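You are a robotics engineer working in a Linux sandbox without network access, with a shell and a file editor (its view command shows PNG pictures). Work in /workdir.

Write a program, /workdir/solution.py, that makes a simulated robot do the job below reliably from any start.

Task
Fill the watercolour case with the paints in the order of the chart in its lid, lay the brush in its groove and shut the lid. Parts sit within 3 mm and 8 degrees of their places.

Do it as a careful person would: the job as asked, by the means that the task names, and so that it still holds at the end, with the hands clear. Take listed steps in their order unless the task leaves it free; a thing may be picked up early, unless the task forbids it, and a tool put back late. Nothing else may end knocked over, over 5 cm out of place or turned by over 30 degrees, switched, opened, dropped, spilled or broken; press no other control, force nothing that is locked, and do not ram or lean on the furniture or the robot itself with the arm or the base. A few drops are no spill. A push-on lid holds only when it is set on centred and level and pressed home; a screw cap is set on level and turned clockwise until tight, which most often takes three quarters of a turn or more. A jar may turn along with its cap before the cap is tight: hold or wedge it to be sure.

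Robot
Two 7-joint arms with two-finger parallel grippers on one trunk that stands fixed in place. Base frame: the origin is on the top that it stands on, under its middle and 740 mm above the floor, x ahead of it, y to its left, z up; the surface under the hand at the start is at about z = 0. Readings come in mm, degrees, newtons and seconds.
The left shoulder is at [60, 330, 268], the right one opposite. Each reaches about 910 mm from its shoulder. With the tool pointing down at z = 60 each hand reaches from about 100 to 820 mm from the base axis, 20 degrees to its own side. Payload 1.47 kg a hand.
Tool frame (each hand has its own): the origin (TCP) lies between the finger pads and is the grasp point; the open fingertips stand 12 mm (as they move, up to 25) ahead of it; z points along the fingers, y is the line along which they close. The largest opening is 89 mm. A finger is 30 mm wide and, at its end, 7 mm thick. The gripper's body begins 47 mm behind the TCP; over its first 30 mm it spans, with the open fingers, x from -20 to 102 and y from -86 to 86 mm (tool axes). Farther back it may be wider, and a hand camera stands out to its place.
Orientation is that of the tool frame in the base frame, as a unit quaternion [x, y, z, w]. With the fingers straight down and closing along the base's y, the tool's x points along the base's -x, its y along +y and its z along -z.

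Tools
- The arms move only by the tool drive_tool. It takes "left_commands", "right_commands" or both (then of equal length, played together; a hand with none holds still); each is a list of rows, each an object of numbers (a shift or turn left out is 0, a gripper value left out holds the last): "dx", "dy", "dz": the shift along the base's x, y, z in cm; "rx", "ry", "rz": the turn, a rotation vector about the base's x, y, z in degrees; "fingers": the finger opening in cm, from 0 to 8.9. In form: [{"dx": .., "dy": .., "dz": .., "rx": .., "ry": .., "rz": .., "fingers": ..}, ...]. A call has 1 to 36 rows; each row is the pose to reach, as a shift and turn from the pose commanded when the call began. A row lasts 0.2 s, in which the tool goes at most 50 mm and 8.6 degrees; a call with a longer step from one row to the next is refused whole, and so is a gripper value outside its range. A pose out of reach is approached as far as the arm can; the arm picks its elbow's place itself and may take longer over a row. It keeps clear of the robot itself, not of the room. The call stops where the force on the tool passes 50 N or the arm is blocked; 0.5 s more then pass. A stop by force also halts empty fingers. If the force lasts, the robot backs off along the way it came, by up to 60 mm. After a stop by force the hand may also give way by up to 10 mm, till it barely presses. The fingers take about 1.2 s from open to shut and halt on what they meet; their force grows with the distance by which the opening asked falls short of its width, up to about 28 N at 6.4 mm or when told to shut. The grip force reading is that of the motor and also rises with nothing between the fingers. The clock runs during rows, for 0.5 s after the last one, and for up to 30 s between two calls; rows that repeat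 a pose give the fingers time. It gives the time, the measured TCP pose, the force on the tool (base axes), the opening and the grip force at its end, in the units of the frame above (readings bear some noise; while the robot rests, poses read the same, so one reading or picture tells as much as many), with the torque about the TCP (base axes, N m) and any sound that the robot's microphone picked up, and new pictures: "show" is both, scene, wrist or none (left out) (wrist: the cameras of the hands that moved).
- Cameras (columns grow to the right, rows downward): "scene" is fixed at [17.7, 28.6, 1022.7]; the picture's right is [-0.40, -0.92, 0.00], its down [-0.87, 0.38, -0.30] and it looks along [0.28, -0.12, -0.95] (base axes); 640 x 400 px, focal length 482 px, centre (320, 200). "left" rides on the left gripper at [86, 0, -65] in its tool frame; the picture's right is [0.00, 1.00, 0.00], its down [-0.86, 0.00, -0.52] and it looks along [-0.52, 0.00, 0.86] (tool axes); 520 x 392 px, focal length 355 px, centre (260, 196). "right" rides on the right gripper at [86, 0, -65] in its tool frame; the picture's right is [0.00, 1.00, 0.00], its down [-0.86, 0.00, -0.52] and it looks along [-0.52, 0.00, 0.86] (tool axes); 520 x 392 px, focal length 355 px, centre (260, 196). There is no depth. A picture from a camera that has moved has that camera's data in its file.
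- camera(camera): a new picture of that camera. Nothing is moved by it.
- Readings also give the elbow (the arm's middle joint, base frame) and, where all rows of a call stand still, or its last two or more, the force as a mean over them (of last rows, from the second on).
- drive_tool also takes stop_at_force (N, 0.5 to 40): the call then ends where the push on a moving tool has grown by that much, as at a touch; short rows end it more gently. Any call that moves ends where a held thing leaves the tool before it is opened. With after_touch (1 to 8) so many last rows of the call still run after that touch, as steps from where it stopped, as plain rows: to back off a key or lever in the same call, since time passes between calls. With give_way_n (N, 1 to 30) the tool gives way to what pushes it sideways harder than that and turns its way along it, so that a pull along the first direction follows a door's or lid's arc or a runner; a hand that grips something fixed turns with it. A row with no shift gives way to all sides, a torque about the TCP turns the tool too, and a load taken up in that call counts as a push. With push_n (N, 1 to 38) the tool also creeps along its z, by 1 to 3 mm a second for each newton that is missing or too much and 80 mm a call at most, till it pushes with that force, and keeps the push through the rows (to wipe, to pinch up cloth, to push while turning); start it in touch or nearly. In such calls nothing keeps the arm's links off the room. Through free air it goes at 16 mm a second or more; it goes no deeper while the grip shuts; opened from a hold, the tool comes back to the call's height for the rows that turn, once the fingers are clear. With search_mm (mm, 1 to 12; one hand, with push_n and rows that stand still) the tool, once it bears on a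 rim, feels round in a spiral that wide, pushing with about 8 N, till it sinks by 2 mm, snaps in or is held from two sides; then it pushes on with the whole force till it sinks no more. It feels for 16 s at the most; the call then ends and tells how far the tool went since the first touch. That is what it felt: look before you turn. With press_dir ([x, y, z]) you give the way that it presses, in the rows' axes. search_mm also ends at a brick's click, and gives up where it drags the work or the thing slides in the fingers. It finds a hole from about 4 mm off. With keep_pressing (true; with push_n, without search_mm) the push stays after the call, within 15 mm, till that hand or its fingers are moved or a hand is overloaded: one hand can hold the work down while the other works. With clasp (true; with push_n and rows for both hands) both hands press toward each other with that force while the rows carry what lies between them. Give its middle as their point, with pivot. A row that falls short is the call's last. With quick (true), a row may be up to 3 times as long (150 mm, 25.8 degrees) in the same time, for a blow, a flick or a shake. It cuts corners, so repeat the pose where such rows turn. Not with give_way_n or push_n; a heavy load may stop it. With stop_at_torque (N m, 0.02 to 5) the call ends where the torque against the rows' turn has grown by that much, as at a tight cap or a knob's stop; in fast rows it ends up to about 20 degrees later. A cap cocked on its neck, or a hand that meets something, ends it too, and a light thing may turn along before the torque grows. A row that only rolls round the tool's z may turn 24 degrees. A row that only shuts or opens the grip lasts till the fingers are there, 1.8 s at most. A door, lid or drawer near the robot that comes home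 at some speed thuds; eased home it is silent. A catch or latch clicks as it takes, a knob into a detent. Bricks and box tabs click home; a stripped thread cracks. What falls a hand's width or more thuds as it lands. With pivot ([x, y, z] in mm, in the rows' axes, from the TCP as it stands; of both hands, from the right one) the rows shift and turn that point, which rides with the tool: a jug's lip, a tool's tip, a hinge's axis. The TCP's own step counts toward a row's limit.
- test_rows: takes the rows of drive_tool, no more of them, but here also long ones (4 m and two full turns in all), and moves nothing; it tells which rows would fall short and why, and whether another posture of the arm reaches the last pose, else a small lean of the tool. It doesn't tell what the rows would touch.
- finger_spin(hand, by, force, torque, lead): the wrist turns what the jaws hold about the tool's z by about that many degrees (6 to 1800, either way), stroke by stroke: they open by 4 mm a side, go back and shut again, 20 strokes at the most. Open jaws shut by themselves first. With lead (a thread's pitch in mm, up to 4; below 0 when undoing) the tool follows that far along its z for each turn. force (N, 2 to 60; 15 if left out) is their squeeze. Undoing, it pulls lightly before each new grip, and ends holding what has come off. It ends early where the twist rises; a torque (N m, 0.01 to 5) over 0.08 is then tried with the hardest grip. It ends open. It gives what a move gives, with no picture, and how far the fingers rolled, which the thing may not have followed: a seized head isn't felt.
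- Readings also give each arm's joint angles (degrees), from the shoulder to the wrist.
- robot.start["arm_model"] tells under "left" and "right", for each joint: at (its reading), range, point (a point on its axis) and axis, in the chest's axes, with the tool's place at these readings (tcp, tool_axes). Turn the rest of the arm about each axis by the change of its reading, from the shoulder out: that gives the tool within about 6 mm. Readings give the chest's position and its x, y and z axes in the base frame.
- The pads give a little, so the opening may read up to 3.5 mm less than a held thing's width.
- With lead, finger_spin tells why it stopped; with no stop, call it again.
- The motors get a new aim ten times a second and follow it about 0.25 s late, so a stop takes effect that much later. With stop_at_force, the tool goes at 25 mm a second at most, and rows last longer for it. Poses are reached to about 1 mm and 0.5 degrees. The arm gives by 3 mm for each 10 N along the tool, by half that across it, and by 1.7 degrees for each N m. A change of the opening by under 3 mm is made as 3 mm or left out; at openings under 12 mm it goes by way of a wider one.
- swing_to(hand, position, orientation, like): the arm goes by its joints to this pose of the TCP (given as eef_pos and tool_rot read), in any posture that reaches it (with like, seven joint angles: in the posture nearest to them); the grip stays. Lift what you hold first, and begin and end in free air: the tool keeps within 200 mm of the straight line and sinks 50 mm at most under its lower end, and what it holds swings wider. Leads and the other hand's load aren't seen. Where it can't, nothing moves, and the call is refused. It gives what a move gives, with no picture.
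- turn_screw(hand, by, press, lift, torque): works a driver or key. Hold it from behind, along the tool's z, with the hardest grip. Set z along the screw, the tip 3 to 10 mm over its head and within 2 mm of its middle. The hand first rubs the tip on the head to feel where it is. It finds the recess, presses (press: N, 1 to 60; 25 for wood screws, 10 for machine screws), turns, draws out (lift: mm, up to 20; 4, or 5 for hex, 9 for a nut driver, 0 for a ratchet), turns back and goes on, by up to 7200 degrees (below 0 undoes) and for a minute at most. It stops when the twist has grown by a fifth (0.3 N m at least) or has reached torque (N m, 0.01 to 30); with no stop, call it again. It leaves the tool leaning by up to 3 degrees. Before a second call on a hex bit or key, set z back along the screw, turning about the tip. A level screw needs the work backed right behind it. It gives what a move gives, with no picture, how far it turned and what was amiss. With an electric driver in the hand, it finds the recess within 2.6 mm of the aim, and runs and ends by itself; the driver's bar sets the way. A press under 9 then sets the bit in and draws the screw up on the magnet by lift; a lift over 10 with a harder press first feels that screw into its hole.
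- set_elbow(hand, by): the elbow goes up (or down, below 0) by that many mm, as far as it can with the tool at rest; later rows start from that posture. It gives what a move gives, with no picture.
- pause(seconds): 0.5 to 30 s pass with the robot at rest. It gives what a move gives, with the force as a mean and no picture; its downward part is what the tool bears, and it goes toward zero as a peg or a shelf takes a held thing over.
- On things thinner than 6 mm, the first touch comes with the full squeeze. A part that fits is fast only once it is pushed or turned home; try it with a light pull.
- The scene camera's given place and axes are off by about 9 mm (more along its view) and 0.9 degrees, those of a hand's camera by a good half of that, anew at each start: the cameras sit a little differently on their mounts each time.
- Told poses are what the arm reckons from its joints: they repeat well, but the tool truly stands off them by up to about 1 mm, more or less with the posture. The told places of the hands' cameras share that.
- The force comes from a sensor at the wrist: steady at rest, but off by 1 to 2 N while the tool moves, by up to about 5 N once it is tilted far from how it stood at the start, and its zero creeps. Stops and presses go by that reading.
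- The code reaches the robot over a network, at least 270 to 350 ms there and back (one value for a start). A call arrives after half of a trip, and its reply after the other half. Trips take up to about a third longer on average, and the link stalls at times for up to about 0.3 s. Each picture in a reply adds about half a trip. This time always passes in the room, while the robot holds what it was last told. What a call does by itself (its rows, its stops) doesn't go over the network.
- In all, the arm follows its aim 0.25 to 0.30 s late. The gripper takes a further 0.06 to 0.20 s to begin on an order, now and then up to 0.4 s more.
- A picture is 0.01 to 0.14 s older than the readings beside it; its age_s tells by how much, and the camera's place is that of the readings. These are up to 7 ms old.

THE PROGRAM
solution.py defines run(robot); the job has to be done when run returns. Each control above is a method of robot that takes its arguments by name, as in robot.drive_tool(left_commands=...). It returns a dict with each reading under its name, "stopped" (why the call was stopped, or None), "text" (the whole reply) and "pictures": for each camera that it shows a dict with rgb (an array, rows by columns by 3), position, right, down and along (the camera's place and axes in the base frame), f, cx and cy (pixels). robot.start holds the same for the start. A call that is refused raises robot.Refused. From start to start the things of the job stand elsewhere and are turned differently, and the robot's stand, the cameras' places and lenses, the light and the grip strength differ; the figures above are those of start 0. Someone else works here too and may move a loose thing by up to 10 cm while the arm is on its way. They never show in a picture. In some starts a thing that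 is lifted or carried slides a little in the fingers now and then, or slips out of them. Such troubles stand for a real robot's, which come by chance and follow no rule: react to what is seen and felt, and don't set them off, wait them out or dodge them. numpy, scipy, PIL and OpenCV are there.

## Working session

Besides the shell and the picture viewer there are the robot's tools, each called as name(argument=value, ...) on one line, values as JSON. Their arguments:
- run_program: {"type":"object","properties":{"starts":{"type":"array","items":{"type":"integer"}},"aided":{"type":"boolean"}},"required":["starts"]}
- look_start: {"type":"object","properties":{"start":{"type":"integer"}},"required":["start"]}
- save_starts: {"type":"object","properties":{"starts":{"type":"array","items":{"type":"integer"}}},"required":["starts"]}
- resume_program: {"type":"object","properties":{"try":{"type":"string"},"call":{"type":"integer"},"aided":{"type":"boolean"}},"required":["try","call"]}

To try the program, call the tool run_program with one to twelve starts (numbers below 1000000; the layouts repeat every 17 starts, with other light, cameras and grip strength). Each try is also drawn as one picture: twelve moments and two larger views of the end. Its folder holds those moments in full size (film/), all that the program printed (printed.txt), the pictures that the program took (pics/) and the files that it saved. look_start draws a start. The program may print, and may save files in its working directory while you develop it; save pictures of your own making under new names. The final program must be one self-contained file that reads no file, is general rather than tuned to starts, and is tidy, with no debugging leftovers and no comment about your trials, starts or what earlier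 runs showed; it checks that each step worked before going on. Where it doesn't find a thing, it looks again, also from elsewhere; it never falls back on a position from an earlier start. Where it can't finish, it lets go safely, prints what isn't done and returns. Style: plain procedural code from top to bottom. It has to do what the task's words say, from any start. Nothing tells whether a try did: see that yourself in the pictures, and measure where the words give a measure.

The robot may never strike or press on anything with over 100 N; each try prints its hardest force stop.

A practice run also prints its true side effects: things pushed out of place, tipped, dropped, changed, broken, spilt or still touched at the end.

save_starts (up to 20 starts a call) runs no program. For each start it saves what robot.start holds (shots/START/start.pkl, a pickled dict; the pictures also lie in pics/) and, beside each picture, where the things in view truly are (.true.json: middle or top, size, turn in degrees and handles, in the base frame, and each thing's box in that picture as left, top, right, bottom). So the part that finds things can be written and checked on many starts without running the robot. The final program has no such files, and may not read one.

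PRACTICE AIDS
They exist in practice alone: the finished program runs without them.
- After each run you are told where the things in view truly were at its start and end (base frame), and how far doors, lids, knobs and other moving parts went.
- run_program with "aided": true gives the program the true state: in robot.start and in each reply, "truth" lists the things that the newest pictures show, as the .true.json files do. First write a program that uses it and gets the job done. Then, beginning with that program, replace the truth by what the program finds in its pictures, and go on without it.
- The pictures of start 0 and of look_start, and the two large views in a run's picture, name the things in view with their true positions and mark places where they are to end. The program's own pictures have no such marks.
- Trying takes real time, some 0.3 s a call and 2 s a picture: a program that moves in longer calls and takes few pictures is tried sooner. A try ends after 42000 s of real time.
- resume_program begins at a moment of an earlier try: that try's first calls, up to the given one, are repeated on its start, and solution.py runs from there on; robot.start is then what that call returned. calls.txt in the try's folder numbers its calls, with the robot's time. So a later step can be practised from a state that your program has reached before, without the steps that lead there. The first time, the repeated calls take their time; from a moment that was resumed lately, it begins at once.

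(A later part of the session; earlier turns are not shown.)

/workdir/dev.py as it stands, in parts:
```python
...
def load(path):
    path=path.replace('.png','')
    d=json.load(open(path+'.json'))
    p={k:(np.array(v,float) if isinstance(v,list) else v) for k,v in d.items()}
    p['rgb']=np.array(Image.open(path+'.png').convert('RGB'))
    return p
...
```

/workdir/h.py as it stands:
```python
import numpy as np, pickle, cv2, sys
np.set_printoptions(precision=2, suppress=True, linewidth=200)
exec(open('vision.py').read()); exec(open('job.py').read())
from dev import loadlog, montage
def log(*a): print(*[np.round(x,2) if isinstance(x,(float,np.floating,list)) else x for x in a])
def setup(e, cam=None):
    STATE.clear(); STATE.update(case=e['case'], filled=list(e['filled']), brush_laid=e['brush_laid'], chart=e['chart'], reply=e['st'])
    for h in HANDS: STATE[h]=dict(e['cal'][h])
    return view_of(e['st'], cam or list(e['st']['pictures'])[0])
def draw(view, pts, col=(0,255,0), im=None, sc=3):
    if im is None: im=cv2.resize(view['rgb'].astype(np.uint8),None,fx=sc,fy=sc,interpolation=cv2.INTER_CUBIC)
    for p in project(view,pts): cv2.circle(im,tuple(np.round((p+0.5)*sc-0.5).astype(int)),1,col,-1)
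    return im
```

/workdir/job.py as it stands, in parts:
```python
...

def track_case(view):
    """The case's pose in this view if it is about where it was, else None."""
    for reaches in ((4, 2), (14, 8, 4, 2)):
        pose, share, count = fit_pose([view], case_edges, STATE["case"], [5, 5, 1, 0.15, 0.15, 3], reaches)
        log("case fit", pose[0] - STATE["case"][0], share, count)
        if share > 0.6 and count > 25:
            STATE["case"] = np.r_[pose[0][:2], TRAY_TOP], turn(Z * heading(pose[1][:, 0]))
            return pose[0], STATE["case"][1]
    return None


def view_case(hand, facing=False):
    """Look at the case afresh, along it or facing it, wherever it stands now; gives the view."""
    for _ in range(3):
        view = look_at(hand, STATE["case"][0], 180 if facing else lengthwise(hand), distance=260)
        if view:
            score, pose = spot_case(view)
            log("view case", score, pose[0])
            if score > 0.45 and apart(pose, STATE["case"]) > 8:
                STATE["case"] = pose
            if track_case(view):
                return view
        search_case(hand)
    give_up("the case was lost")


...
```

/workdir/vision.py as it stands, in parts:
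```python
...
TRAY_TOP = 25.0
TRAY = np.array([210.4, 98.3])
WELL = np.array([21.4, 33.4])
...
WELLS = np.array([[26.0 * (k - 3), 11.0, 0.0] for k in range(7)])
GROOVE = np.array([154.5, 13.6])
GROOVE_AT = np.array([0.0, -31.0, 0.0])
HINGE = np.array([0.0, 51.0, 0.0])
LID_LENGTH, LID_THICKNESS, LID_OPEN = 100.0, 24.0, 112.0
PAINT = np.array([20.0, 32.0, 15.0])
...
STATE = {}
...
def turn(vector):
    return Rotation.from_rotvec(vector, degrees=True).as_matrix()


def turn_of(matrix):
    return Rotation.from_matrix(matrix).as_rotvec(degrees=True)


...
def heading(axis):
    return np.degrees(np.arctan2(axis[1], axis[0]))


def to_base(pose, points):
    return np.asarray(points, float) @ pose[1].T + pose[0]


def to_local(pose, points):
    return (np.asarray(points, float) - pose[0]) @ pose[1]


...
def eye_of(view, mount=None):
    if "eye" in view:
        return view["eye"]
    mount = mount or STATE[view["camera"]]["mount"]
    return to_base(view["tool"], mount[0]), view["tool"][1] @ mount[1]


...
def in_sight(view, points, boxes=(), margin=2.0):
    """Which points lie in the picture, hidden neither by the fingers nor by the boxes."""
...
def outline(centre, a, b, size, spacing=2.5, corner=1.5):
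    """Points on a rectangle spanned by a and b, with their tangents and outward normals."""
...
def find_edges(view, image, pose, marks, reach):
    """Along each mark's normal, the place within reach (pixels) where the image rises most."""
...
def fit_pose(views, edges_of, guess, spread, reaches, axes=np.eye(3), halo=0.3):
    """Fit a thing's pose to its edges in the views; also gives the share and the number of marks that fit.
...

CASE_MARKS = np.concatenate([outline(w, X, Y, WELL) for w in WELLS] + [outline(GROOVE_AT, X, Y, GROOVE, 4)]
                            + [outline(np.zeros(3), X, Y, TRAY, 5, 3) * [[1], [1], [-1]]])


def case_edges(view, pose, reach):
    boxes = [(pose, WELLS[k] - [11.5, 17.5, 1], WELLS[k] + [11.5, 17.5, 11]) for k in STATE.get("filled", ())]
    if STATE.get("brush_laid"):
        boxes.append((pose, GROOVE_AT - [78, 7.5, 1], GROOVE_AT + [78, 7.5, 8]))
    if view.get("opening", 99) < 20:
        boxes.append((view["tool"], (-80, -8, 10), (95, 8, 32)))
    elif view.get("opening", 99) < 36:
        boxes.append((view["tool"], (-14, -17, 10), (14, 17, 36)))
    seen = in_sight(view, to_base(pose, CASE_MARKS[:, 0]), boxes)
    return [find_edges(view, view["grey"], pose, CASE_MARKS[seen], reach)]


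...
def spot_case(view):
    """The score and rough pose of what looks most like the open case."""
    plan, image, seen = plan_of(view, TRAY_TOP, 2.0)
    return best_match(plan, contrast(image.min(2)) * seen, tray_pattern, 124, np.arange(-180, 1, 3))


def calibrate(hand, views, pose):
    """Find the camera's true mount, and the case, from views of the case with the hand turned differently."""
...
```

View /tmp/a.png

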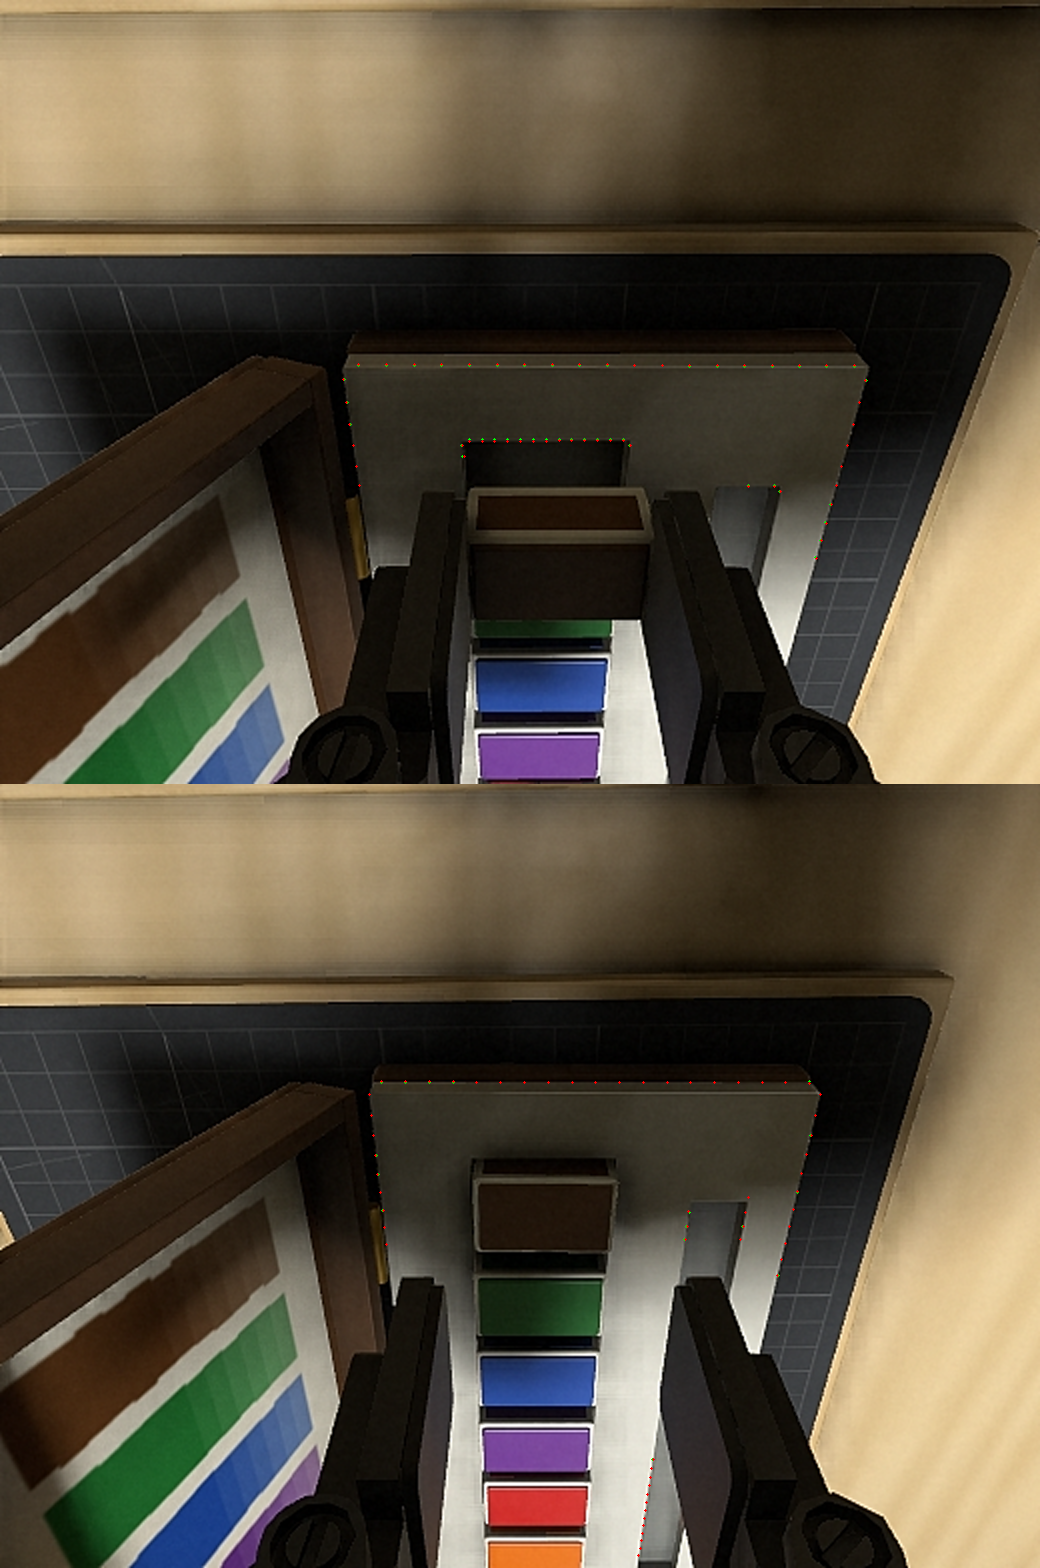

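```bash
cd /workdir && cat > t23.py <<'EOF'
exec(open('h.py').read())
import glob,re
OLD=CASE_MARKS.copy()
INNER=np.concatenate([outline(w, X, Y, WELL) for w in WELLS] + [outline(GROOVE_AT, X, Y, GROOVE, 4)])
RIM=outline(np.zeros(3), X, Y, TRAY, 5, 3) * [[1], [1], [-1]]
for run in sorted(glob.glob('runs/021_*')):
    txt=open(run+'/log.txt').read().split('\n')
    L=pickle.load(open(run+'/log.pkl','rb'))
    pic=None
    for l in txt:
        m=re.search(r"pic (\d+) call",l)
        if m: pic=int(m.group(1))
        if 'INSERT' in l:
            ins=[float(x) for x in re.findall(r'-?\d+\.?\d*',l.split('INSERT')[1])][:3]
            e=L[pic]
            for p in e['st']['pictures'].values(): p['rgb']=cv2.imdecode(p['rgb'],-1)
            v=setup(e); k=len(STATE['filled'])
            if v['camera']!='right': continue
            CASE_MARKS=OLD
            a,sa,na=fit_pose([v], case_edges, STATE["case"], [5, 5, 1, 0.15, 0.15, 3], (4,2))
            eye=to_local(a,eye_of(v)[0]); far=((eye-RIM[:,0])*RIM[:,2]).sum(1)>0
            CASE_MARKS=np.concatenate([INNER,RIM[far]])
            b,sb,nb=fit_pose([v], case_edges, STATE["case"], [5, 5, 1, 0.15, 0.15, 3], (4,2))
            d=to_local(a,to_base(b,WELLS[k]))-WELLS[k]
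            print(run[5:],k,'FAIL' if ins[2]>2 else 'ok  ',ins,d,'%.2f %d %.2f %d'%(sa,na,sb,nb),'z %.1f %.1f'%(a[0][2],b[0][2]))
EOF
python3 t23.py
```

```text
021_start1 1 FAIL [-0.13, 0.08, 4.95] [-0.  0. -0.] 0.99 209 0.99 209 z 24.5 24.5
021_start1 1 ok   [0.03, 0.23, 0.61] [-0.  0. -0.] 0.99 206 0.99 206 z 24.5 24.5
021_start1 3 ok   [0.01, 0.33, 0.59] [-0.  0. -0.] 0.98 209 0.98 209 z 24.4 24.4
021_start1 6 ok   [-0.09, 0.16, 0.27] [-0.06  0.    0.12] 0.86 50 1.00 39 z 24.4 24.5
021_start10 1 ok   [0.25, 0.15, 0.21] [ 0. -0.  0.] 0.97 198 0.97 198 z 25.2 25.2
021_start10 3 ok   [0.49, 0.19, 0.15] [0. 0. 0.] 0.98 199 0.98 199 z 25.2 25.2
021_start10 6 ok   [-0.03, 0.25, 0.37] [-0.05  0.02  0.24] 0.88 50 0.89 34 z 24.9 25.1
021_start11 1 FAIL [0.29, -0.03, 4.89] [0. 0. 0.] 1.00 195 1.00 195 z 25.1 25.1
021_start11 1 ok   [0.21, 0.43, 0.36] [-0.  0. -0.] 0.98 197 0.98 197 z 24.8 24.8
021_start11 3 FAIL [-0.02, 0.48, 5.52] [-0.  0.  0.] 0.98 197 0.98 197 z 24.7 24.7
021_start11 3 FAIL [-0.28, 0.48, 5.64] [-0. -0.  0.] 0.97 190 0.97 190 z 24.6 24.6
021_start11 3 ok   [0.39, -0.59, 0.42] [-0.  0. -0.] 0.96 193 0.96 193 z 24.8 24.8
021_start11 6 FAIL [-0.1, 0.36, 5.61] [-0.08  0.01  0.13] 0.95 53 1.00 37 z 24.7 24.8
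021_start11 6 FAIL [0.33, 0.3, 5.0] [-0.06 -0.01  0.05] 0.86 48 0.97 36 z 24.8 24.8
021_start11 6 FAIL [0.08, 0.32, 5.61] [-0.02  0.01  0.08] 1.00 56 1.00 37 z 24.7 24.7
021_start12 1 ok   [0.11, 0.28, 0.34] [-0.  0. -0.] 1.00 204 1.00 204 z 24.4 24.4
021_start12 3 FAIL [0.05, 0.44, 5.67] [-0.  0.  0.] 0.98 205 0.98 205 z 24.3 24.3
021_start12 3 ok   [0.32, 0.4, 0.59] [ 0.  0. -0.] 0.99 205 0.99 205 z 24.5 24.5
021_start12 6 FAIL [0.27, 0.03, 5.06] [-0.1   0.02  0.13] 0.97 58 0.95 37 z 24.6 24.7
021_start12 6 ok   [0.07, 0.44, 0.54] [-0.06  0.02  0.21] 0.98 58 0.97 39 z 24.4 24.5
021_start14 1 FAIL [0.49, 0.47, 5.47] [-0.  0.  0.] 0.95 200 0.95 200 z 24.9 24.9
021_start14 1 ok   [-0.19, -0.25, 0.33] [-0.  0.  0.] 0.94 198 0.94 198 z 24.9 24.9
021_start14 3 FAIL [-0.17, -0.44, 5.03] [ 0.  0. -0.] 0.93 201 0.93 201 z 25.0 25.0
021_start14 3 ok   [-0.23, 0.32, 0.57] [-0. -0. -0.] 0.94 203 0.94 203 z 25.1 25.1
021_start14 6 ok   [-0.07, 0.45, 0.28] [-0.05  0.02  0.15] 0.78 51 0.91 41 z 24.8 25.0
021_start3 1 ok   [-0.12, -0.31, 0.55] [0. 0. 0.] 0.97 199 0.97 199 z 24.6 24.6
021_start3 3 ok   [-0.13, -0.03, 0.21] [-0. -0.  0.] 0.71 147 0.71 147 z 24.8 24.8
021_start3 6 ok   [0.11, 0.18, 0.28] [-0.06  0.02  0.22] 0.91 52 0.95 36 z 24.6 24.8
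021_start4 1 ok   [-0.17, -0.2, 0.58] [-0. -0.  0.] 0.91 192 0.91 192 z 25.6 25.6
021_start4 3 FAIL [-0.27, -0.26, 5.55] [ 0. -0. -0.] 0.95 201 0.95 201 z 25.5 25.5
021_start4 3 FAIL [0.24, 0.44, 5.12] [-0.  0.  0.] 0.97 206 0.97 206 z 25.7 25.7
021_start4 3 ok   [0.22, 0.24, 0.45] [0. 0. 0.] 0.96 201 0.96 201 z 25.7 25.7
021_start4 6 FAIL [-0.01, 0.49, 6.1] [-0.07  0.01  0.09] 0.94 59 0.98 42 z 25.1 25.2
021_start4 6 ok   [0.22, -0.1, 0.79] [-0.02  0.02  0.28] 0.87 54 1.00 42 z 24.8 25.1
021_start5 1 ok   [0.13, 0.2, 0.34] [-0.  0. -0.] 0.97 204 0.97 204 z 24.9 24.9
021_start5 3 ok   [-0.26, 0.37, 0.25] [-0. -0. -0.] 0.98 205 0.98 205 z 24.8 24.8
021_start5 6 FAIL [0.0, 0.57, 5.4] [-0.08  0.04  0.21] 0.92 54 0.92 36 z 24.7 24.9
021_start5 6 ok   [-0.01, 0.29, 0.47] [-0.09  0.01  0.23] 0.89 51 0.97 37 z 24.6 24.8
021_start6 1 ok   [0.44, 0.19, -0.11] [0. 0. 0.] 0.89 177 0.89 177 z 25.5 25.5
021_start6 3 ok   [-0.26, -0.7, -0.61] [0. 0. 0.] 0.89 178 0.89 178 z 25.2 25.2
021_start6 6 ok   [-0.1, 0.16, 0.04] [-0.09  0.02  0.09] 0.85 51 0.95 39 z 25.1 25.2
021_start7 1 ok   [-0.59, -0.24, 0.08] [0. 0. 0.] 0.72 144 0.72 144 z 25.2 25.2
021_start7 3 ok   [-0.03, 0.27, 0.0] [0. 0. 0.] 0.47 98 0.47 98 z 25.2 25.2
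021_start7 6 FAIL [0.1, -0.21, 5.93] [-1.28  0.43 -1.52] 0.48 27 0.49 18 z 25.7 24.2
021_start7 6 FAIL [-0.01, 0.5, 5.76] [ 0.05 -0.01 -0.03] 0.64 36 0.46 17 z 25.1 25.1
021_start7 6 FAIL [-0.6, -0.33, 5.87] [-0.23 -0.01 -0.01] 0.66 37 0.50 18 z 25.1 25.1
021_start8 1 ok   [-0.29, -0.11, 0.33] [ 0. -0. -0.] 0.98 192 0.98 192 z 24.7 24.7
021_start8 3 ok   [-0.57, 0.16, 0.33] [-0.  0. -0.] 0.98 196 0.98 196 z 24.7 24.7
021_start8 6 FAIL [0.14, 0.17, 5.15] [-0.11 -0.    0.11] 0.87 47 0.97 33 z 24.6 24.7
021_start8 6 FAIL [0.21, -0.15, 4.94] [-0.03  0.04  0.12] 0.80 45 0.95 35 z 24.8 24.9
021_start8 6 FAIL [-0.18, 0.36, 5.26] [-0.06  0.04  0.13] 0.77 43 0.92 34 z 24.7 24.8
021_start9 1 FAIL [-0.16, 0.06, 4.92] [ 0. -0.  0.] 0.97 204 0.97 204 z 24.8 24.8
021_start9 1 ok   [-0.02, 0.04, 0.5] [-0.  0.  0.] 0.99 208 0.99 208 z 24.6 24.6
021_start9 3 FAIL [-0.15, -0.41, 5.37] [ 0.  0. -0.] 0.97 205 0.97 205 z 25.0 25.0
021_start9 3 ok   [-0.02, 0.35, 0.51] [ 0.  0. -0.] 0.97 203 0.97 203 z 24.9 24.9
021_start9 6 FAIL [-0.13, 0.91, 5.93] [-0.07  0.02  0.19] 0.95 56 0.93 37 z 24.8 24.9
021_start9 6 FAIL [-0.11, -0.51, 5.93] [-0.25 -0.03  0.13] 0.98 53 1.00 35 z 24.7 24.8
021_start9 6 FAIL [0.09, 0.38, 5.84] [-0.1   0.02  0.17] 0.93 51 1.00 35 z 24.8 25.0
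```

```bash
cd /workdir && grep -h "calibrated" runs/02[01]_*/log.txt | cut -c1-170; grep -c HUNT runs/02[01]_*/log.txt; grep -v hardest runs/021_start7/log.txt | grep -E "case fit|INSERT|SEARCH|pic .*right|grip " | cut -c1-150 | sed -n 1,80p
```

```text
  17.0 calibrated left [ 272.29 -134.51   25.  ] -90.07 [ 87.12  -0.56 -66.77] [1.   0.99 0.97 0.98]
  64.5 calibrated right [ 272.1  -134.66   25.  ] -90.10 [ 82.96  -0.66 -65.36] [1.   1.   0.97 0.99]
  18.2 calibrated left [310.34 110.02  25.  ] -113.51 [ 84.33  -0.31 -57.82] [1.   1.   1.   0.99]
  40.6 calibrated right [308.9  110.56  25.  ] -113.27 [ 87.5   -4.65 -69.29] [1.   0.99 0.96 0.99]
  19.1 calibrated left [298.7   85.15  25.  ] -81.75 [ 89.33   3.93 -65.15] [1.   1.   1.   0.97]
  50.6 calibrated right [298.64  84.38  25.  ] -81.77 [ 81.52  -0.13 -63.4 ] [0.98 0.96 0.98 0.99]
  17.2 calibrated left [ 314.91 -112.73   25.  ] -77.04 [ 87.93   2.49 -59.86] [1.   0.99 0.95 1.  ]
  67.5 calibrated right [ 314.92 -112.19   25.  ] -77.03 [ 88.84  -3.86 -65.18] [1.   0.99 0.96 0.99]
  17.3 calibrated left [ 304.38 -115.01   25.  ] -83.45 [ 90.22   1.9  -64.08] [1.   0.99 0.97 0.99]
  68.0 calibrated right [ 304.75 -114.92   25.  ] -83.69 [ 89.32   0.36 -70.29] [1.   1.   0.97 1.  ]
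  20.0 calibrated left [ 309.3  -107.36   25.  ] -92.77 [ 85.45  -3.33 -49.93] [1.   0.99 0.98 0.97]
  68.3 calibrated right [ 309.67 -107.18   25.  ] -92.50 [ 84.67  -1.24 -68.29] [0.98 0.98 0.98 0.99]
  18.0 calibrated left [ 302.4  -122.34   25.  ] -83.23 [ 89.9    1.62 -61.57] [1.   0.99 0.98 0.98]
  65.6 calibrated right [ 302.98 -121.87   25.  ] -83.06 [ 82.37  -0.87 -59.41] [1.   0.99 0.98 1.  ]
  21.8 calibrated left [ 298.13 -115.19   25.  ] -87.91 [ 89.76  -1.01 -65.69] [1.   0.98 0.98 0.97]
  67.3 calibrated right [ 297.91 -115.32   25.  ] -87.59 [ 86.69  -1.76 -71.85] [1.   0.98 0.97 0.99]
  18.8 calibrated left [ 310.78 -111.54   25.  ] -86.96 [ 88.2   -5.42 -61.42] [1.   0.98 0.98 0.97]
  68.1 calibrated right [ 310.62 -110.94   25.  ] -86.66 [ 87.51   6.71 -68.86] [1.   0.98 0.97 1.  ]
  22.1 calibrated left [ 307.39 -101.01   25.  ] -90.10 [ 90.56  -2.72 -66.03] [1.   1.   0.98 0.98]
  73.8 calibrated right [307.57 -98.72  25.  ] -89.80 [ 85.64   1.67 -65.01] [0.99 0.98 0.97 1.  ]
  17.6 calibrated left [306.68 -98.71  25.  ] -90.00 [ 84.48  -1.32 -63.58] [0.99 0.99 0.99 0.98]
  64.3 calibrated right [308.52 -99.17  25.  ] -90.00 [ 88.14   2.97 -60.39] [0.99 0.98 0.97 0.99]
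  17.8 calibrated left [ 303.38 -112.21   25.  ] -93.99 [ 91.67  -3.41 -64.57] [1.   0.98 0.99 0.97]
  64.8 calibrated right [ 303.49 -112.24   25.  ] -94.18 [ 87.56  -1.24 -67.65] [0.97 0.98 0.97 1.  ]
  18.2 calibrated left [307.33 -99.17  25.  ] -90.18 [ 90.79   0.33 -69.9 ] [1.   0.97 0.99 0.97]
  69.0 calibrated right [307.29 -99.15  25.  ] -90.09 [ 80.6    5.1  -54.93] [0.98 0.98 0.98 0.99]
  18.0 calibrated left [ 296.15 -103.82   25.  ] -97.15 [ 96.12   1.79 -71.02] [1.   1.   0.97 0.98]
  67.4 calibrated right [ 297.8  -103.52   25.  ] -96.84 [ 84.8   -0.68 -65.79] [0.98 0.97 0.97 0.99]
  20.0 calibrated left [ 298.85 -104.17   25.  ] -99.16 [ 81.95   1.8  -63.71] [0.99 0.99 0.98 0.96]
  71.6 calibrated right [ 300.01 -103.79   25.  ] -98.92 [ 83.84  -3.71 -60.98] [0.99 0.99 0.97 0.99]
  18.3 calibrated left [ 300.65 -112.47   25.  ] -88.92 [ 79.89   1.21 -59.12] [0.98 0.99 0.96 0.97]
  66.7 calibrated right [ 300.28 -113.14   25.  ] -88.93 [ 91.03  -7.   -69.17] [1.   0.99 0.97 0.99]
runs/020_start13/log.txt:10
runs/020_start15/log.txt:1
runs/020_start16/log.txt:0
runs/020_start2/log.txt:10
runs/021_start1/log.txt:0
runs/021_start10/log.txt:0
runs/021_start11/log.txt:2
runs/021_start12/log.txt:0
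runs/021_start14/log.txt:14
runs/021_start3/log.txt:14
runs/021_start4/log.txt:14
runs/021_start5/log.txt:0
runs/021_start6/log.txt:0
runs/021_start7/log.txt:0
runs/021_start8/log.txt:0
runs/021_start9/log.txt:2
  43.4    pic 6 call 19 ['right'] 
  47.0    pic 7 call 21 ['right'] 
  63.5    pic 8 call 29 ['right'] 
  65.4    pic 9 call 30 ['right'] 
  94.2    pic 11 call 43 ['right'] 
 114.6 grip [ 0.59  0.53 22.67] [ 0.02  0.06 -0.02] 1.00 76
 114.6 case fit [-1.95 -0.34 -0.17] 0.99 219
 118.3 INSERT [-0.19  0.28  1.  ] [ 0.2 -0.3 -0.1]
 121.6 case fit [ 0.06 -0.19 -0.3 ] 1.00 213
 128.5    pic 16 call 60 ['right'] 
 130.2    pic 17 call 61 ['right'] 
 143.1    pic 18 call 67 ['right'] [('orange', [313.0, -53.0, 46.0], -97.0, 1)]
 144.8 grip [-0.59 -0.59 24.19] [ 0.01 -0.59 -0.04] 1.00 76
 144.8 case fit [2.17 0.48 0.23] 0.72 144
 148.7 INSERT [-0.59 -0.24  0.08] [-0.6 -0.6  1.1]
 150.6    pic 19 call 71 ['right'] [('orange', [314.0, -53.0, 27.0], -97.0, 0)]
 152.1 case fit [0.03 0.   0.11] 0.86 173
 176.4 grip [ 0.    0.51 23.41] [0.   0.09 0.01] 1.00 76
 176.4 case fit [-1.95 -0.54 -0.21] 0.66 149
 180.3 INSERT [-0.1   0.17  0.2 ] [0.2 0.1 0.1]
 183.3 case fit [-0.2   0.21 -0.06] 0.97 215
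 187.2    pic 24 call 89 ['right'] 
 189.1    pic 25 call 90 ['right'] 
 199.5    pic 26 call 95 ['right'] [('purple', [306.0, -105.0, 46.0], -97.0, 1)]
 202.0 grip [-0.37 -0.59 23.97] [-0.04 -0.25  0.09] 1.00 76
 202.0 case fit [2.16 0.4  0.23] 0.47 98
 202.0 case fit [2.27 0.41 0.13] 0.96 197
 205.9 INSERT [-0.03  0.27  0.  ] [-0.1 -0.1  0.6]
 207.3    pic 27 call 99 ['right'] [('purple', [308.0, -105.0, 27.0], -97.0, 0)]
 208.8 case fit [-0.28 -0.09 -0.02] 0.93 193
 232.9 grip [-0.16  0.52 24.34] [ 0.   -0.19 -0.  ] 1.00 76
 232.9 case fit [-1.8  -0.32 -0.24] 0.79 156
 236.8 INSERT [-0.1  -0.15  0.59] [0.4 0.  0.5]
 239.6 case fit [ 0.12 -0.08 -0.24] 0.93 178
 261.6 grip [ 0.37  0.52 23.26] [-0.05 -0.37  0.12] 1.00 76
 261.6 case fit [-0.21  0.3  -0.02] 0.89 116
 265.5 INSERT [ 0.01 -0.01  0.37] [0.5 0.  0.7]
 268.8 case fit [-0.07 -0.11 -0.39] 0.84 102
 273.1    pic 39 call 130 ['right'] 
 275.7    pic 40 call 131 ['right'] 
 287.6    pic 41 call 137 ['right'] [('brown', [296.0, -182.0, 45.0], -97.0, 0)]
 289.4 grip [-0.5  -0.58 24.11] [-0.01 -0.56  0.03] 1.00 76
 289.4 case fit [ 0.8  -0.01  0.73] 0.48 27
 289.4 case fit [ 1.68 -2.39  0.06] 0.68 40
 292.3 INSERT [ 0.1  -0.21  5.93] [ 0.1 -0.7  0.8]
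 292.3    pic 42 call 140 ['right'] [('brown', [298.0, -185.0, 46.0], -97.0, 1)]
 293.8 grip [-0.42 -0.62 24.01] [-0.01 -0.37  0.02] 1.00 76
 293.8 case fit [-0.06  0.08  0.13] 0.64 36
 297.0 INSERT [-0.01  0.5   5.76] [ 0.1 -0.3  0.8]
 297.0    pic 43 call 143 ['right'] [('brown', [297.0, -185.0, 45.0], -97.0, 0)]
 298.5 grip [-0.35 -0.61 23.91] [-0.   -0.28  0.01] 1.00 76
 298.5 case fit [ 0.01 -0.22  0.11] 0.66 37
 301.6 INSERT [-0.6  -0.33  5.87] [ 0.  -0.6  0.8]
 306.1 SEARCH [-2.14 -0.11 -0.03] [0.3 0.4 0.8]
 307.4    pic 44 call 148 ['right'] [('red', [312.0, -79.0, 27.0], -97.0, 0), ('brown', [298.0, -182.0, 27.0], -97.0, 0)]
 309.0 case fit [ 0.12  0.66 -0.04] 0.92 55
 313.1    pic 45 call 151 ['right'] 
 314.6    pic 46 call 152 ['right'] 
 325.3    pic 47 call 157 ['right'] [('brush', [267.0, -100.0, 46.0], -97.0, 21)]
 327.9 brush grip [12.5  -0.57 23.83] [ 0.   -0.21 -0.03] 0.53 64
 327.9 brush grip [14.12 -0.49 19.87] [ 0.03  2.62 -0.29] 0.15 18
 327.9 brush grip [11.89 -0.51 22.76] [-0.01 -3.43 -0.09] 0.54 62
 327.9 brush grip [ 9.83 -0.19 17.89] [ 0.05 14.15 -0.31] 0.25 32
 327.9 brush grip [ 9.66 -0.58 25.99] [  0.01 -17.92   0.04] 0.33 36
 327.9 brush grip [ 9.88 -0.54 15.56] [ 0.01 24.8  -0.05] 0.26 33
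 327.9 brush grip [10.7  -0.58 28.19] [ -0.02 -28.26  -0.08] 0.21 22
 327.9 case fit [ 0.15 -0.02  0.15] 1.00 39
 337.8    pic 48 call 164 ['right'] [('brush', [266.0, -101.0, 25.0], -97.0, 21)]
 339.9 case fit [0.35 1.74 0.48] 1.00 122
 354.9 case fit [-1.86 -0.02 -0.06] 1.00 122
 361.8 case fit [0.01 0.05 0.19] 1.00 122
```

```bash
cd /workdir && grep -E "heard|lid top| arc " runs/02[01]_*/log.txt | cut -c1-170; grep -E "HUNT" -B12 runs/021_start11/log.txt | grep -v hardest | cut -c1-220 | head -70; grep -h "case" runs/021_start12/log.txt | head -2 | cut -c1-900; python3 - <<'EOF'
import pickle
L=pickle.load(open('/workdir/runs/021_start12/log.pkl','rb'))
for x in L[-1]['st']['truth']: print(x)
print([x for x in L[0]['st']['truth'] if 'lid' in x['name']])
EOF
```

```text
runs/020_start15/log.txt: 414.4 arc True [-1.4  0.9  0.3]
runs/020_start15/log.txt: 414.4    ! call 201 drive_tool ['heard: thud']
runs/020_start15/log.txt: 425.0 lid top -6.90 [ 0.1 -0.1  1.4]
runs/020_start16/log.txt: 395.9 arc True [-0.6 -0.5 -0.6]
runs/020_start16/log.txt: 395.9    ! call 197 drive_tool ['heard: thud']
runs/020_start16/log.txt: 417.7 lid top -7.00 [-0.4 -0.2  0.3]
runs/021_start1/log.txt: 371.4 arc True [-0.7  0.2 -0.2]
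runs/021_start1/log.txt: 371.4    ! call 177 drive_tool ['heard: thud']
runs/021_start1/log.txt: 381.9 lid top -7.00 [ 0.6 -0.3  0.9]
runs/021_start10/log.txt: 359.9 arc True [-1.1  0.6 -0.5]
runs/021_start10/log.txt: 359.9    ! call 164 drive_tool ['heard: thud']
runs/021_start10/log.txt: 370.7 lid top -6.50 [-0.2  0.5  0.1]
runs/021_start11/log.txt: 426.8 arc True [-0.8  0.1 -0.3]
runs/021_start11/log.txt: 426.8    ! call 203 drive_tool ['heard: thud']
runs/021_start11/log.txt: 437.3 lid top -6.80 [-0.1  0.5  0.8]
runs/021_start12/log.txt: 393.6 arc True [-0.6  0.2 -0.2]
runs/021_start12/log.txt: 393.6    ! call 186 drive_tool ['head pan, tilt: [-13.0, 62.2]', 'heard: thud']
runs/021_start12/log.txt: 404.0 lid top -7.00 [ 0.4 -0.1  0.5]
runs/021_start5/log.txt: 375.5 arc True [-1.8  1.1  0.5]
runs/021_start5/log.txt: 375.5    ! call 180 drive_tool ['heard: thud']
runs/021_start5/log.txt: 386.2 lid top -6.90 [-0.3  0.   0.9]
runs/021_start6/log.txt: 378.2 arc True [-0.3  0.1 -1. ]
runs/021_start6/log.txt: 378.2    ! call 177 drive_tool ['heard: thud']
runs/021_start6/log.txt: 388.7 lid top -7.20 [0.4 0.3 0.9]
runs/021_start7/log.txt: 376.9 arc True [-1.  -0.1 -0.3]
runs/021_start7/log.txt: 376.9    ! call 178 drive_tool ['heard: thud']
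runs/021_start7/log.txt: 387.7 lid top -6.60 [ 0.2 -0.1  0.4]
runs/021_start8/log.txt: 410.6 arc True [-1.3  0.9  0.2]
runs/021_start8/log.txt: 410.6    ! call 198 drive_tool ['heard: thud']
runs/021_start8/log.txt: 421.1 lid top -6.50 [-0.4  1.   1.1]
runs/021_start9/log.txt: 566.3 arc True [-2.2  1.5 -0.2]
runs/021_start9/log.txt: 566.3    ! call 259 drive_tool ['heard: thud']
runs/021_start9/log.txt: 577.0 lid top -7.20 [-0.2  0.5  0.6]
 232.9 pick left 0.32
 239.1    pic 33 call 115 ['left'] [('blue', [317.0, -146.0, 45.0], -83.0, 1)]
 241.2 grip [-0.25 -0.14 24.21] [ 0.04  0.15 -0.08] 1.00 76
 241.2 case fit [-0.57 -0.43  0.09] 0.98 192
 245.1 INSERT [-0.44 -0.19  0.3 ] [0.1 0.  1. ]
 246.4    pic 34 call 119 ['left'] [('blue', [316.0, -147.0, 27.0], -84.0, 0)]
 247.9 case fit [-0.11  0.07  0.04] 0.96 184
 247.9 sits 4 [ 0.3  -0.41  0.04] [ 0.01 -0.39 -0.22] 1.00 0.88
 251.1    pic 35 call 121 ['left'] 
 252.6 seen 5 [286.86 106.01  17.38] [-0.01  0.    1.  ] [0.32 0.58 0.36] [5.  5.7 5.4 4.4 4.5 1.2 3.9] 26.91
 252.6    pic 36 call 122 ['left'] [('green', [338.0, 125.0, 17.0], -102.0, 0)]
 254.6 pick fit [286.73 105.38  19.43] 78.21 [-0.01  0.    1.  ] 0.46 -0.01
 254.6 HUNT paint 6 [286.84 106.42  14.92]
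--
 282.7 INSERT [-0.12  0.39  0.07] [-0.1  0.2  0.8]
 284.2    pic 41 call 137 ['left'] [('case', [302.0, -123.0, 17.0], -83.0, 0), ('green', [319.0, -172.0, 27.0], -83.0, 0)]
 285.7 case fit [ 0.28 -0.16 -0.05] 0.97 115
 285.7 sits 5 [0.   0.29 0.06] [ 0.06 -0.45  0.39] 1.00 1.23
 290.0    ! call 139 swing_to ['left q [ 21 -25   2 148   1  56 -61]', 'right q [-20 -26   0 149   0  57  60]']
 291.4    pic 42 call 140 ['right'] 
 294.1 seen 6 [ 397.69 -285.66   18.18] [-0.01  0.    1.  ] [0.45 0.26 0.12] [3.6 3.  2.9 5.2 6.4 4.8 0.2] 33.17
 294.1    pic 43 call 141 ['right'] 
 296.2 pick fit [ 396.93 -285.56   16.87] 103.96 [-0.01  0.    1.  ] 0.85 0.26
 299.3 pick left 0.25
 301.3    ! call 145 drive_tool ['stopped in row 7 (right hand): the held thing left the tool; the commanded pose is now the measured one', 'STOPPED stopped in row 7 (right hand): the held thing left the tool; the comman
 301.3    pic 44 call 145 ['right'] [('brown', [329.0, -292.0, 17.0], -79.0, 0)]
 303.5 HUNT paint 7 [ 311.99 -253.77   36.6 ]
   0.0    pic 0 call 1 ['scene'] [('case', [298.0, -115.0, 17.0], -88.0, 0), ('yellow', [289.0, 182.0, 17.0], -84.0, 0), ('orange', [326.0, -314.0, 17.0], -102.0, 0), ('red', [383.0, 147.0, 17.0], -76.0, 0), ('purple', [391.0, -405.0, 17.0], -93.0, 0), ('blue', [379.0, 206.0, 17.0], -85.0, 0), ('green', [283.0, 107.0, 17.0], -102.0, 0), ('brown', [396.0, -285.0, 17.0], -76.0, 0), ('brush', [255.0, -344.0, 23.0], -91.0, 15), ('lid', [379.0, -112.0, 68.0], 112.0, None), ('pink', [378.0, 87.0, 17.0], -93.0, 0), ('teal', [400.0, -343.0, 17.0], -83.0, 0)]
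   0.0 scene case 0.76 [ 284. -118.   25.]
{'name': 'watercolour case', 'centre': [298.0, -115.0, 17.0], 'size': [212.0, 100.0, 16.0], 'yaw': -88.0, 'tilt': 0, 'foot_top_z': [9.0, 25.0]}
{'name': 'yellow paint block', 'centre': [306.0, -37.0, 27.0], 'size': [20.0, 32.0, 15.0], 'yaw': -88.0, 'tilt': 0, 'foot_top_z': [19.0, 34.0]}
{'name': 'orange paint block', 'centre': [307.0, -63.0, 27.0], 'size': [20.0, 32.0, 15.0], 'yaw': -88.0, 'tilt': 0, 'foot_top_z': [19.0, 34.0]}
{'name': 'red paint block', 'centre': [308.0, -89.0, 27.0], 'size': [20.0, 32.0, 15.0], 'yaw': -88.0, 'tilt': 0, 'foot_top_z': [19.0, 34.0]}
{'name': 'purple paint block', 'centre': [309.0, -115.0, 27.0], 'size': [20.0, 32.0, 15.0], 'yaw': -88.0, 'tilt': 0, 'foot_top_z': [19.0, 34.0]}
{'name': 'blue paint block', 'centre': [310.0, -141.0, 27.0], 'size': [20.0, 32.0, 15.0], 'yaw': -88.0, 'tilt': 0, 'foot_top_z': [19.0, 34.0]}
{'name': 'green paint block', 'centre': [311.0, -166.0, 27.0], 'size': [20.0, 32.0, 15.0], 'yaw': -88.0, 'tilt': 0, 'foot_top_z': [19.0, 34.0]}
{'name': 'brown paint block', 'centre': [312.0, -192.0, 27.0], 'size': [20.0, 32.0, 15.0], 'yaw': -88.0, 'tilt': 0, 'foot_top_z': [19.0, 34.0]}
{'name': 'travel brush', 'centre': [267.0, -116.0, 25.0], 'size': [150.0, 12.0, 12.0], 'yaw': -88.0, 'tilt': 45, 'foot_top_z': [16.0, 33.0]}
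{'name': 'watercolour case lid', 'centre': [298.0, -115.0, 37.0], 'handles': [[248.0, -117.0, 34.0]], 'moves': 'turns', 'axis': [-0.04, 1.0, 0.0], 'pivot': [349.0, -113.0, 25.0], 'now': -0.0, 'shut_open': [0.0, 112.0]}
{'name': 'black craft board', 'centre': [333.0, -114.0, 5.0], 'size': [250.0, 240.0, 9.0], 'yaw': -88.0, 'tilt': 0, 'foot_top_z': [0.0, 9.0]}
{'name': 'teal paint block', 'centre': [400.0, -343.0, 17.0], 'size': [20.0, 32.0, 15.0], 'yaw': -83.0, 'tilt': 0, 'foot_top_z': [9.0, 24.0]}
{'name': 'black craft board', 'centre': [341.0, -344.0, 11.0], 'size': [170.0, 244.0, 21.0], 'yaw': -90.0, 'tilt': 0, 'foot_top_z': [0.0, 21.0]}
{'name': 'pink paint block', 'centre': [378.0, 87.0, 17.0], 'size': [20.0, 32.0, 15.0], 'yaw': -93.0, 'tilt': 0, 'foot_top_z': [9.0, 24.0]}
{'name': 'black craft board', 'centre': [338.0, 147.0, 5.0], 'size': [170.0, 244.0, 9.0], 'yaw': -90.0, 'tilt': 0, 'foot_top_z': [0.0, 9.0]}
{'name': 'leaflet', 'centre': [607.0, -99.0, 133.0], 'size': [420.0, 193.0, 265.0], 'yaw': -90.0, 'tilt': 0, 'foot_top_z': [0.0, 265.0]}
[{'name': 'watercolour case lid', 'centre': [379.0, -112.0, 68.0], 'handles': [[395.0, -111.0, 116.0]], 'moves': 'turns', 'axis': [-0.04, 1.0, 0.0], 'pivot': [349.0, -113.0, 25.0], 'now': 112.0, 'shut_open': [0.0, 112.0]}]
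```

```bash
cd /workdir && cp job.py job_v3.py && cp vision.py vision_v3.py && python3 - <<'EOF'
import re
v=open('vision.py').read()
v=v.replace('''CASE_MARKS = np.concatenate([outline(w, X, Y, WELL) for w in WELLS] + [outline(GROOVE_AT, X, Y, GROOVE, 4)]
                            + [outline(np.zeros(3), X, Y, TRAY, 5, 3) * [[1], [1], [-1]]])


def case_edges(view, pose, reach):
''','''HOLLOW_MARKS = np.concatenate([outline(w, X, Y, WELL) for w in WELLS] + [outline(GROOVE_AT, X, Y, GROOVE, 4)])
BORDER_MARKS = outline(np.zeros(3), X, Y, TRAY, 5, 3) * [[1], [1], [-1]]


def case_edges(view, pose, reach):
    """The edges of the wells, the groove and the tray; not where the tray's side shows, as it is white too."""
    inward = ((to_local(pose, eye_of(view)[0]) - BORDER_MARKS[:, 0]) * BORDER_MARKS[:, 2]).sum(1)
    marks = np.concatenate([HOLLOW_MARKS, BORDER_MARKS[inward > -5]])
''')
v=v.replace('''    seen = in_sight(view, to_base(pose, CASE_MARKS[:, 0]), boxes)
    return [find_edges(view, view["grey"], pose, CASE_MARKS[seen], reach)]''','''    seen = in_sight(view, to_base(pose, marks[:, 0]), boxes)
    return [find_edges(view, view["grey"], pose, marks[seen], reach)]''')
v=v.replace("LID_LENGTH, LID_THICKNESS, LID_OPEN = 100.0, 24.0, 112.0","LID_LENGTH, LID_THICKNESS, LID_TOP, LID_OPEN = 100.0, 24.0, 17.0, 112.0")
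open('vision.py','w').write(v)

j=open('job.py').read()
old=j[j.index('def track_case(view):'):j.index('def view_case(')]
j=j.replace(old,'''def track_case(view, lean=0.15):
    """The case's pose in this view if it is about where it was, else None."""
    fits = [fit_pose([view], case_edges, STATE["case"], [5, 5, 1, lean, lean, 3], reaches)
            for reaches in ((4, 3, 2), (14, 8, 4, 3, 2))]
    pose, share, count = max(fits, key=lambda fit: fit[1])
    log("case fit", pose[0] - STATE["case"][0], share, count)
    if share < 0.6 or count < 20:
        return None
    STATE["case"] = np.r_[pose[0][:2], TRAY_TOP], turn(Z * heading(pose[1][:, 0]))
    return pose[0], STATE["case"][1]


''')
open('job.py','w').write(j)
EOF
cat > t24.py <<'EOF'
exec(open('h.py').read())
import glob,re
# calibration with the new marks
for run in sorted(glob.glob('runs/021_*')):
    txt=open(run+'/log.txt').read().split('\n')
    L=pickle.load(open(run+'/log.pkl','rb'))
    pics=[]
    for l in txt:
        m=re.search(r"pic (\d+) call",l)
        if m: pics.append(int(m.group(1)))
        if 'calibrated' in l:
            hand=l.split()[2]; vs=[]
            for j in pics[-4:]:
                e=L[j]
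                for p in e['st']['pictures'].values(): p['rgb']=cv2.imdecode(p['rgb'],-1)
                vs.append(setup(e))
            pose=calibrate(hand,vs,spot_case(vs[0])[1])
            sh=[fit_pose([view], case_edges, pose, [0.5, 0.5, 0.5, 0.1, 0.1, 0.2], (2,))[1] for view in vs]
            print(l[18:130]); print('     new',pose[0],'%.2f'%heading(pose[1][:,0]),STATE[hand]['mount'][0],np.round(sh,2), turn_of(STATE[hand]['mount'][1]@L[pics[-1]+1]['cal'][hand]['mount'][1].T))
EOF
python3 t24.py
```

```text
left [ 304.38 -115.01   25.  ] -83.45 [ 90.22   1.9  -64.08] [1.   0.99 0.97 0.99]
     new [ 304.37 -115.     25.  ] -83.46 [ 90.04   1.95 -64.21] [0.99 0.99 1.   0.99] [0.   0.04 0.01]
right [ 304.75 -114.92   25.  ] -83.69 [ 89.32   0.36 -70.29] [1.   1.   0.97 1.  ]
     new [ 304.72 -114.9    25.  ] -83.68 [ 89.1    0.39 -70.4 ] [1.   0.99 1.   1.  ] [0.   0.05 0.  ]
left [ 309.3  -107.36   25.  ] -92.77 [ 85.45  -3.33 -49.93] [1.   0.99 0.98 0.97]
     new [ 309.29 -107.35   25.  ] -92.75 [ 85.37  -3.35 -49.9 ] [1.   0.99 0.99 0.97] [-0.    0.01 -0.01]
right [ 309.67 -107.18   25.  ] -92.50 [ 84.67  -1.24 -68.29] [0.98 0.98 0.98 0.99]
     new [ 309.66 -107.16   25.  ] -92.49 [ 84.57  -1.22 -68.32] [0.98 0.98 1.   1.  ] [ 0.    0.02 -0.  ]
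left [ 302.4  -122.34   25.  ] -83.23 [ 89.9    1.62 -61.57] [1.   0.99 0.98 0.98]
     new [ 302.4  -122.34   25.  ] -83.22 [ 89.82   1.6  -61.52] [1.   0.99 1.   0.98] [-0.    0.01 -0.01]
right [ 302.98 -121.87   25.  ] -83.06 [ 82.37  -0.87 -59.41] [1.   0.99 0.98 1.  ]
     new [ 302.96 -121.86   25.  ] -83.05 [ 82.24  -0.84 -59.44] [1.   0.99 0.99 1.  ] [0.   0.02 0.  ]
left [ 298.13 -115.19   25.  ] -87.91 [ 89.76  -1.01 -65.69] [1.   0.98 0.98 0.97]
     new [ 298.12 -115.18   25.  ] -87.90 [ 89.64  -1.   -65.71] [1.   0.98 1.   0.97] [-0.    0.02 -0.  ]
right [ 297.91 -115.32   25.  ] -87.59 [ 86.69  -1.76 -71.85] [1.   0.98 0.97 0.99]
     new [ 297.89 -115.31   25.  ] -87.59 [ 86.54  -1.71 -71.88] [1.   0.98 1.   1.  ] [0.01 0.03 0.  ]
left [ 310.78 -111.54   25.  ] -86.96 [ 88.2   -5.42 -61.42] [1.   0.98 0.98 0.97]
     new [ 310.79 -111.55   25.  ] -86.95 [ 88.15  -5.43 -61.38] [1.   0.98 0.99 0.97] [-0.  0. -0.]
right [ 310.62 -110.94   25.  ] -86.66 [ 87.51   6.71 -68.86] [1.   0.98 0.97 1.  ]
     new [ 310.61 -110.93   25.  ] -86.66 [ 87.43   6.74 -68.86] [1.   0.98 1.   1.  ] [0.   0.01 0.  ]
left [ 307.39 -101.01   25.  ] -90.10 [ 90.56  -2.72 -66.03] [1.   1.   0.98 0.98]
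     new [ 307.39 -101.02   25.  ] -90.10 [ 90.48  -2.7  -66.02] [1.   1.   0.99 0.98] [0.   0.01 0.  ]
right [307.57 -98.72  25.  ] -89.80 [ 85.64   1.67 -65.01] [0.99 0.98 0.97 1.  ]
     new [307.55 -98.71  25.  ] -89.79 [ 85.55   1.68 -65.02] [0.99 0.98 1.   1.  ] [ 0.    0.02 -0.  ]
left [306.68 -98.71  25.  ] -90.00 [ 84.48  -1.32 -63.58] [0.99 0.99 0.99 0.98]
     new [306.65 -98.68  25.  ] -90.00 [ 84.41  -1.28 -63.57] [0.99 0.99 1.   0.98] [0.   0.01 0.  ]
right [308.52 -99.17  25.  ] -90.00 [ 88.14   2.97 -60.39] [0.99 0.98 0.97 0.99]
     new [308.51 -99.16  25.  ] -89.99 [ 88.09   2.99 -60.38] [0.99 0.98 1.   1.  ] [ 0.    0.01 -0.  ]
left [ 303.38 -112.21   25.  ] -93.99 [ 91.67  -3.41 -64.57] [1.   0.98 0.99 0.97]
     new [ 303.37 -112.2    25.  ] -93.99 [ 91.51  -3.42 -64.6 ] [1.   0.98 1.   0.97] [-0.    0.03 -0.  ]
right [ 303.49 -112.24   25.  ] -94.18 [ 87.56  -1.24 -67.65] [0.97 0.98 0.97 1.  ]
     new [ 303.48 -112.22   25.  ] -94.17 [ 87.47  -1.22 -67.66] [0.97 0.98 1.   1.  ] [ 0.    0.01 -0.  ]
left [307.33 -99.17  25.  ] -90.18 [ 90.79   0.33 -69.9 ] [1.   0.97 0.99 0.97]
     new [307.32 -99.16  25.  ] -90.18 [ 90.7    0.33 -69.88] [1.   0.97 0.99 0.97] [-0.    0.01 -0.  ]
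right [307.29 -99.15  25.  ] -90.09 [ 80.6    5.1  -54.93] [0.98 0.98 0.98 0.99]
     new [307.27 -99.13  25.  ] -90.09 [ 80.53   5.14 -54.99] [0.98 0.98 0.99 0.99] [0.   0.02 0.  ]
left [ 296.15 -103.82   25.  ] -97.15 [ 96.12   1.79 -71.02] [1.   1.   0.97 0.98]
     new [ 296.14 -103.81   25.  ] -97.16 [ 96.02   1.82 -70.99] [1.   1.   0.99 0.97] [0.   0.01 0.  ]
right [ 297.8  -103.52   25.  ] -96.84 [ 84.8   -0.68 -65.79] [0.98 0.97 0.97 0.99]
     new [ 297.79 -103.53   25.  ] -96.83 [ 84.89  -0.71 -65.61] [0.98 0.97 1.   0.99] [-0.   -0.03 -0.01]
left [ 298.85 -104.17   25.  ] -99.16 [ 81.95   1.8  -63.71] [0.99 0.99 0.98 0.96]
     new [ 298.85 -104.17   25.  ] -99.16 [ 81.8    1.81 -63.75] [0.99 0.98 0.99 0.96] [-0.    0.03  0.  ]
right [ 300.01 -103.79   25.  ] -98.92 [ 83.84  -3.71 -60.98] [0.99 0.99 0.97 0.99]
     new [ 300.   -103.78   25.  ] -98.92 [ 83.79  -3.69 -61.02] [1.   0.98 1.   0.99] [ 0.    0.01 -0.  ]
left [ 300.65 -112.47   25.  ] -88.92 [ 79.89   1.21 -59.12] [0.98 0.99 0.96 0.97]
     new [ 300.63 -112.46   25.  ] -88.93 [ 79.87   1.23 -59.11] [0.98 0.98 0.99 0.96] [ 0.  0. -0.]
right [ 300.28 -113.14   25.  ] -88.93 [ 91.03  -7.   -69.17] [1.   0.99 0.97 0.99]
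     new [ 300.27 -113.14   25.  ] -88.92 [ 90.9   -6.99 -69.21] [1.   0.99 1.   0.99] [ 0.    0.02 -0.  ]
```

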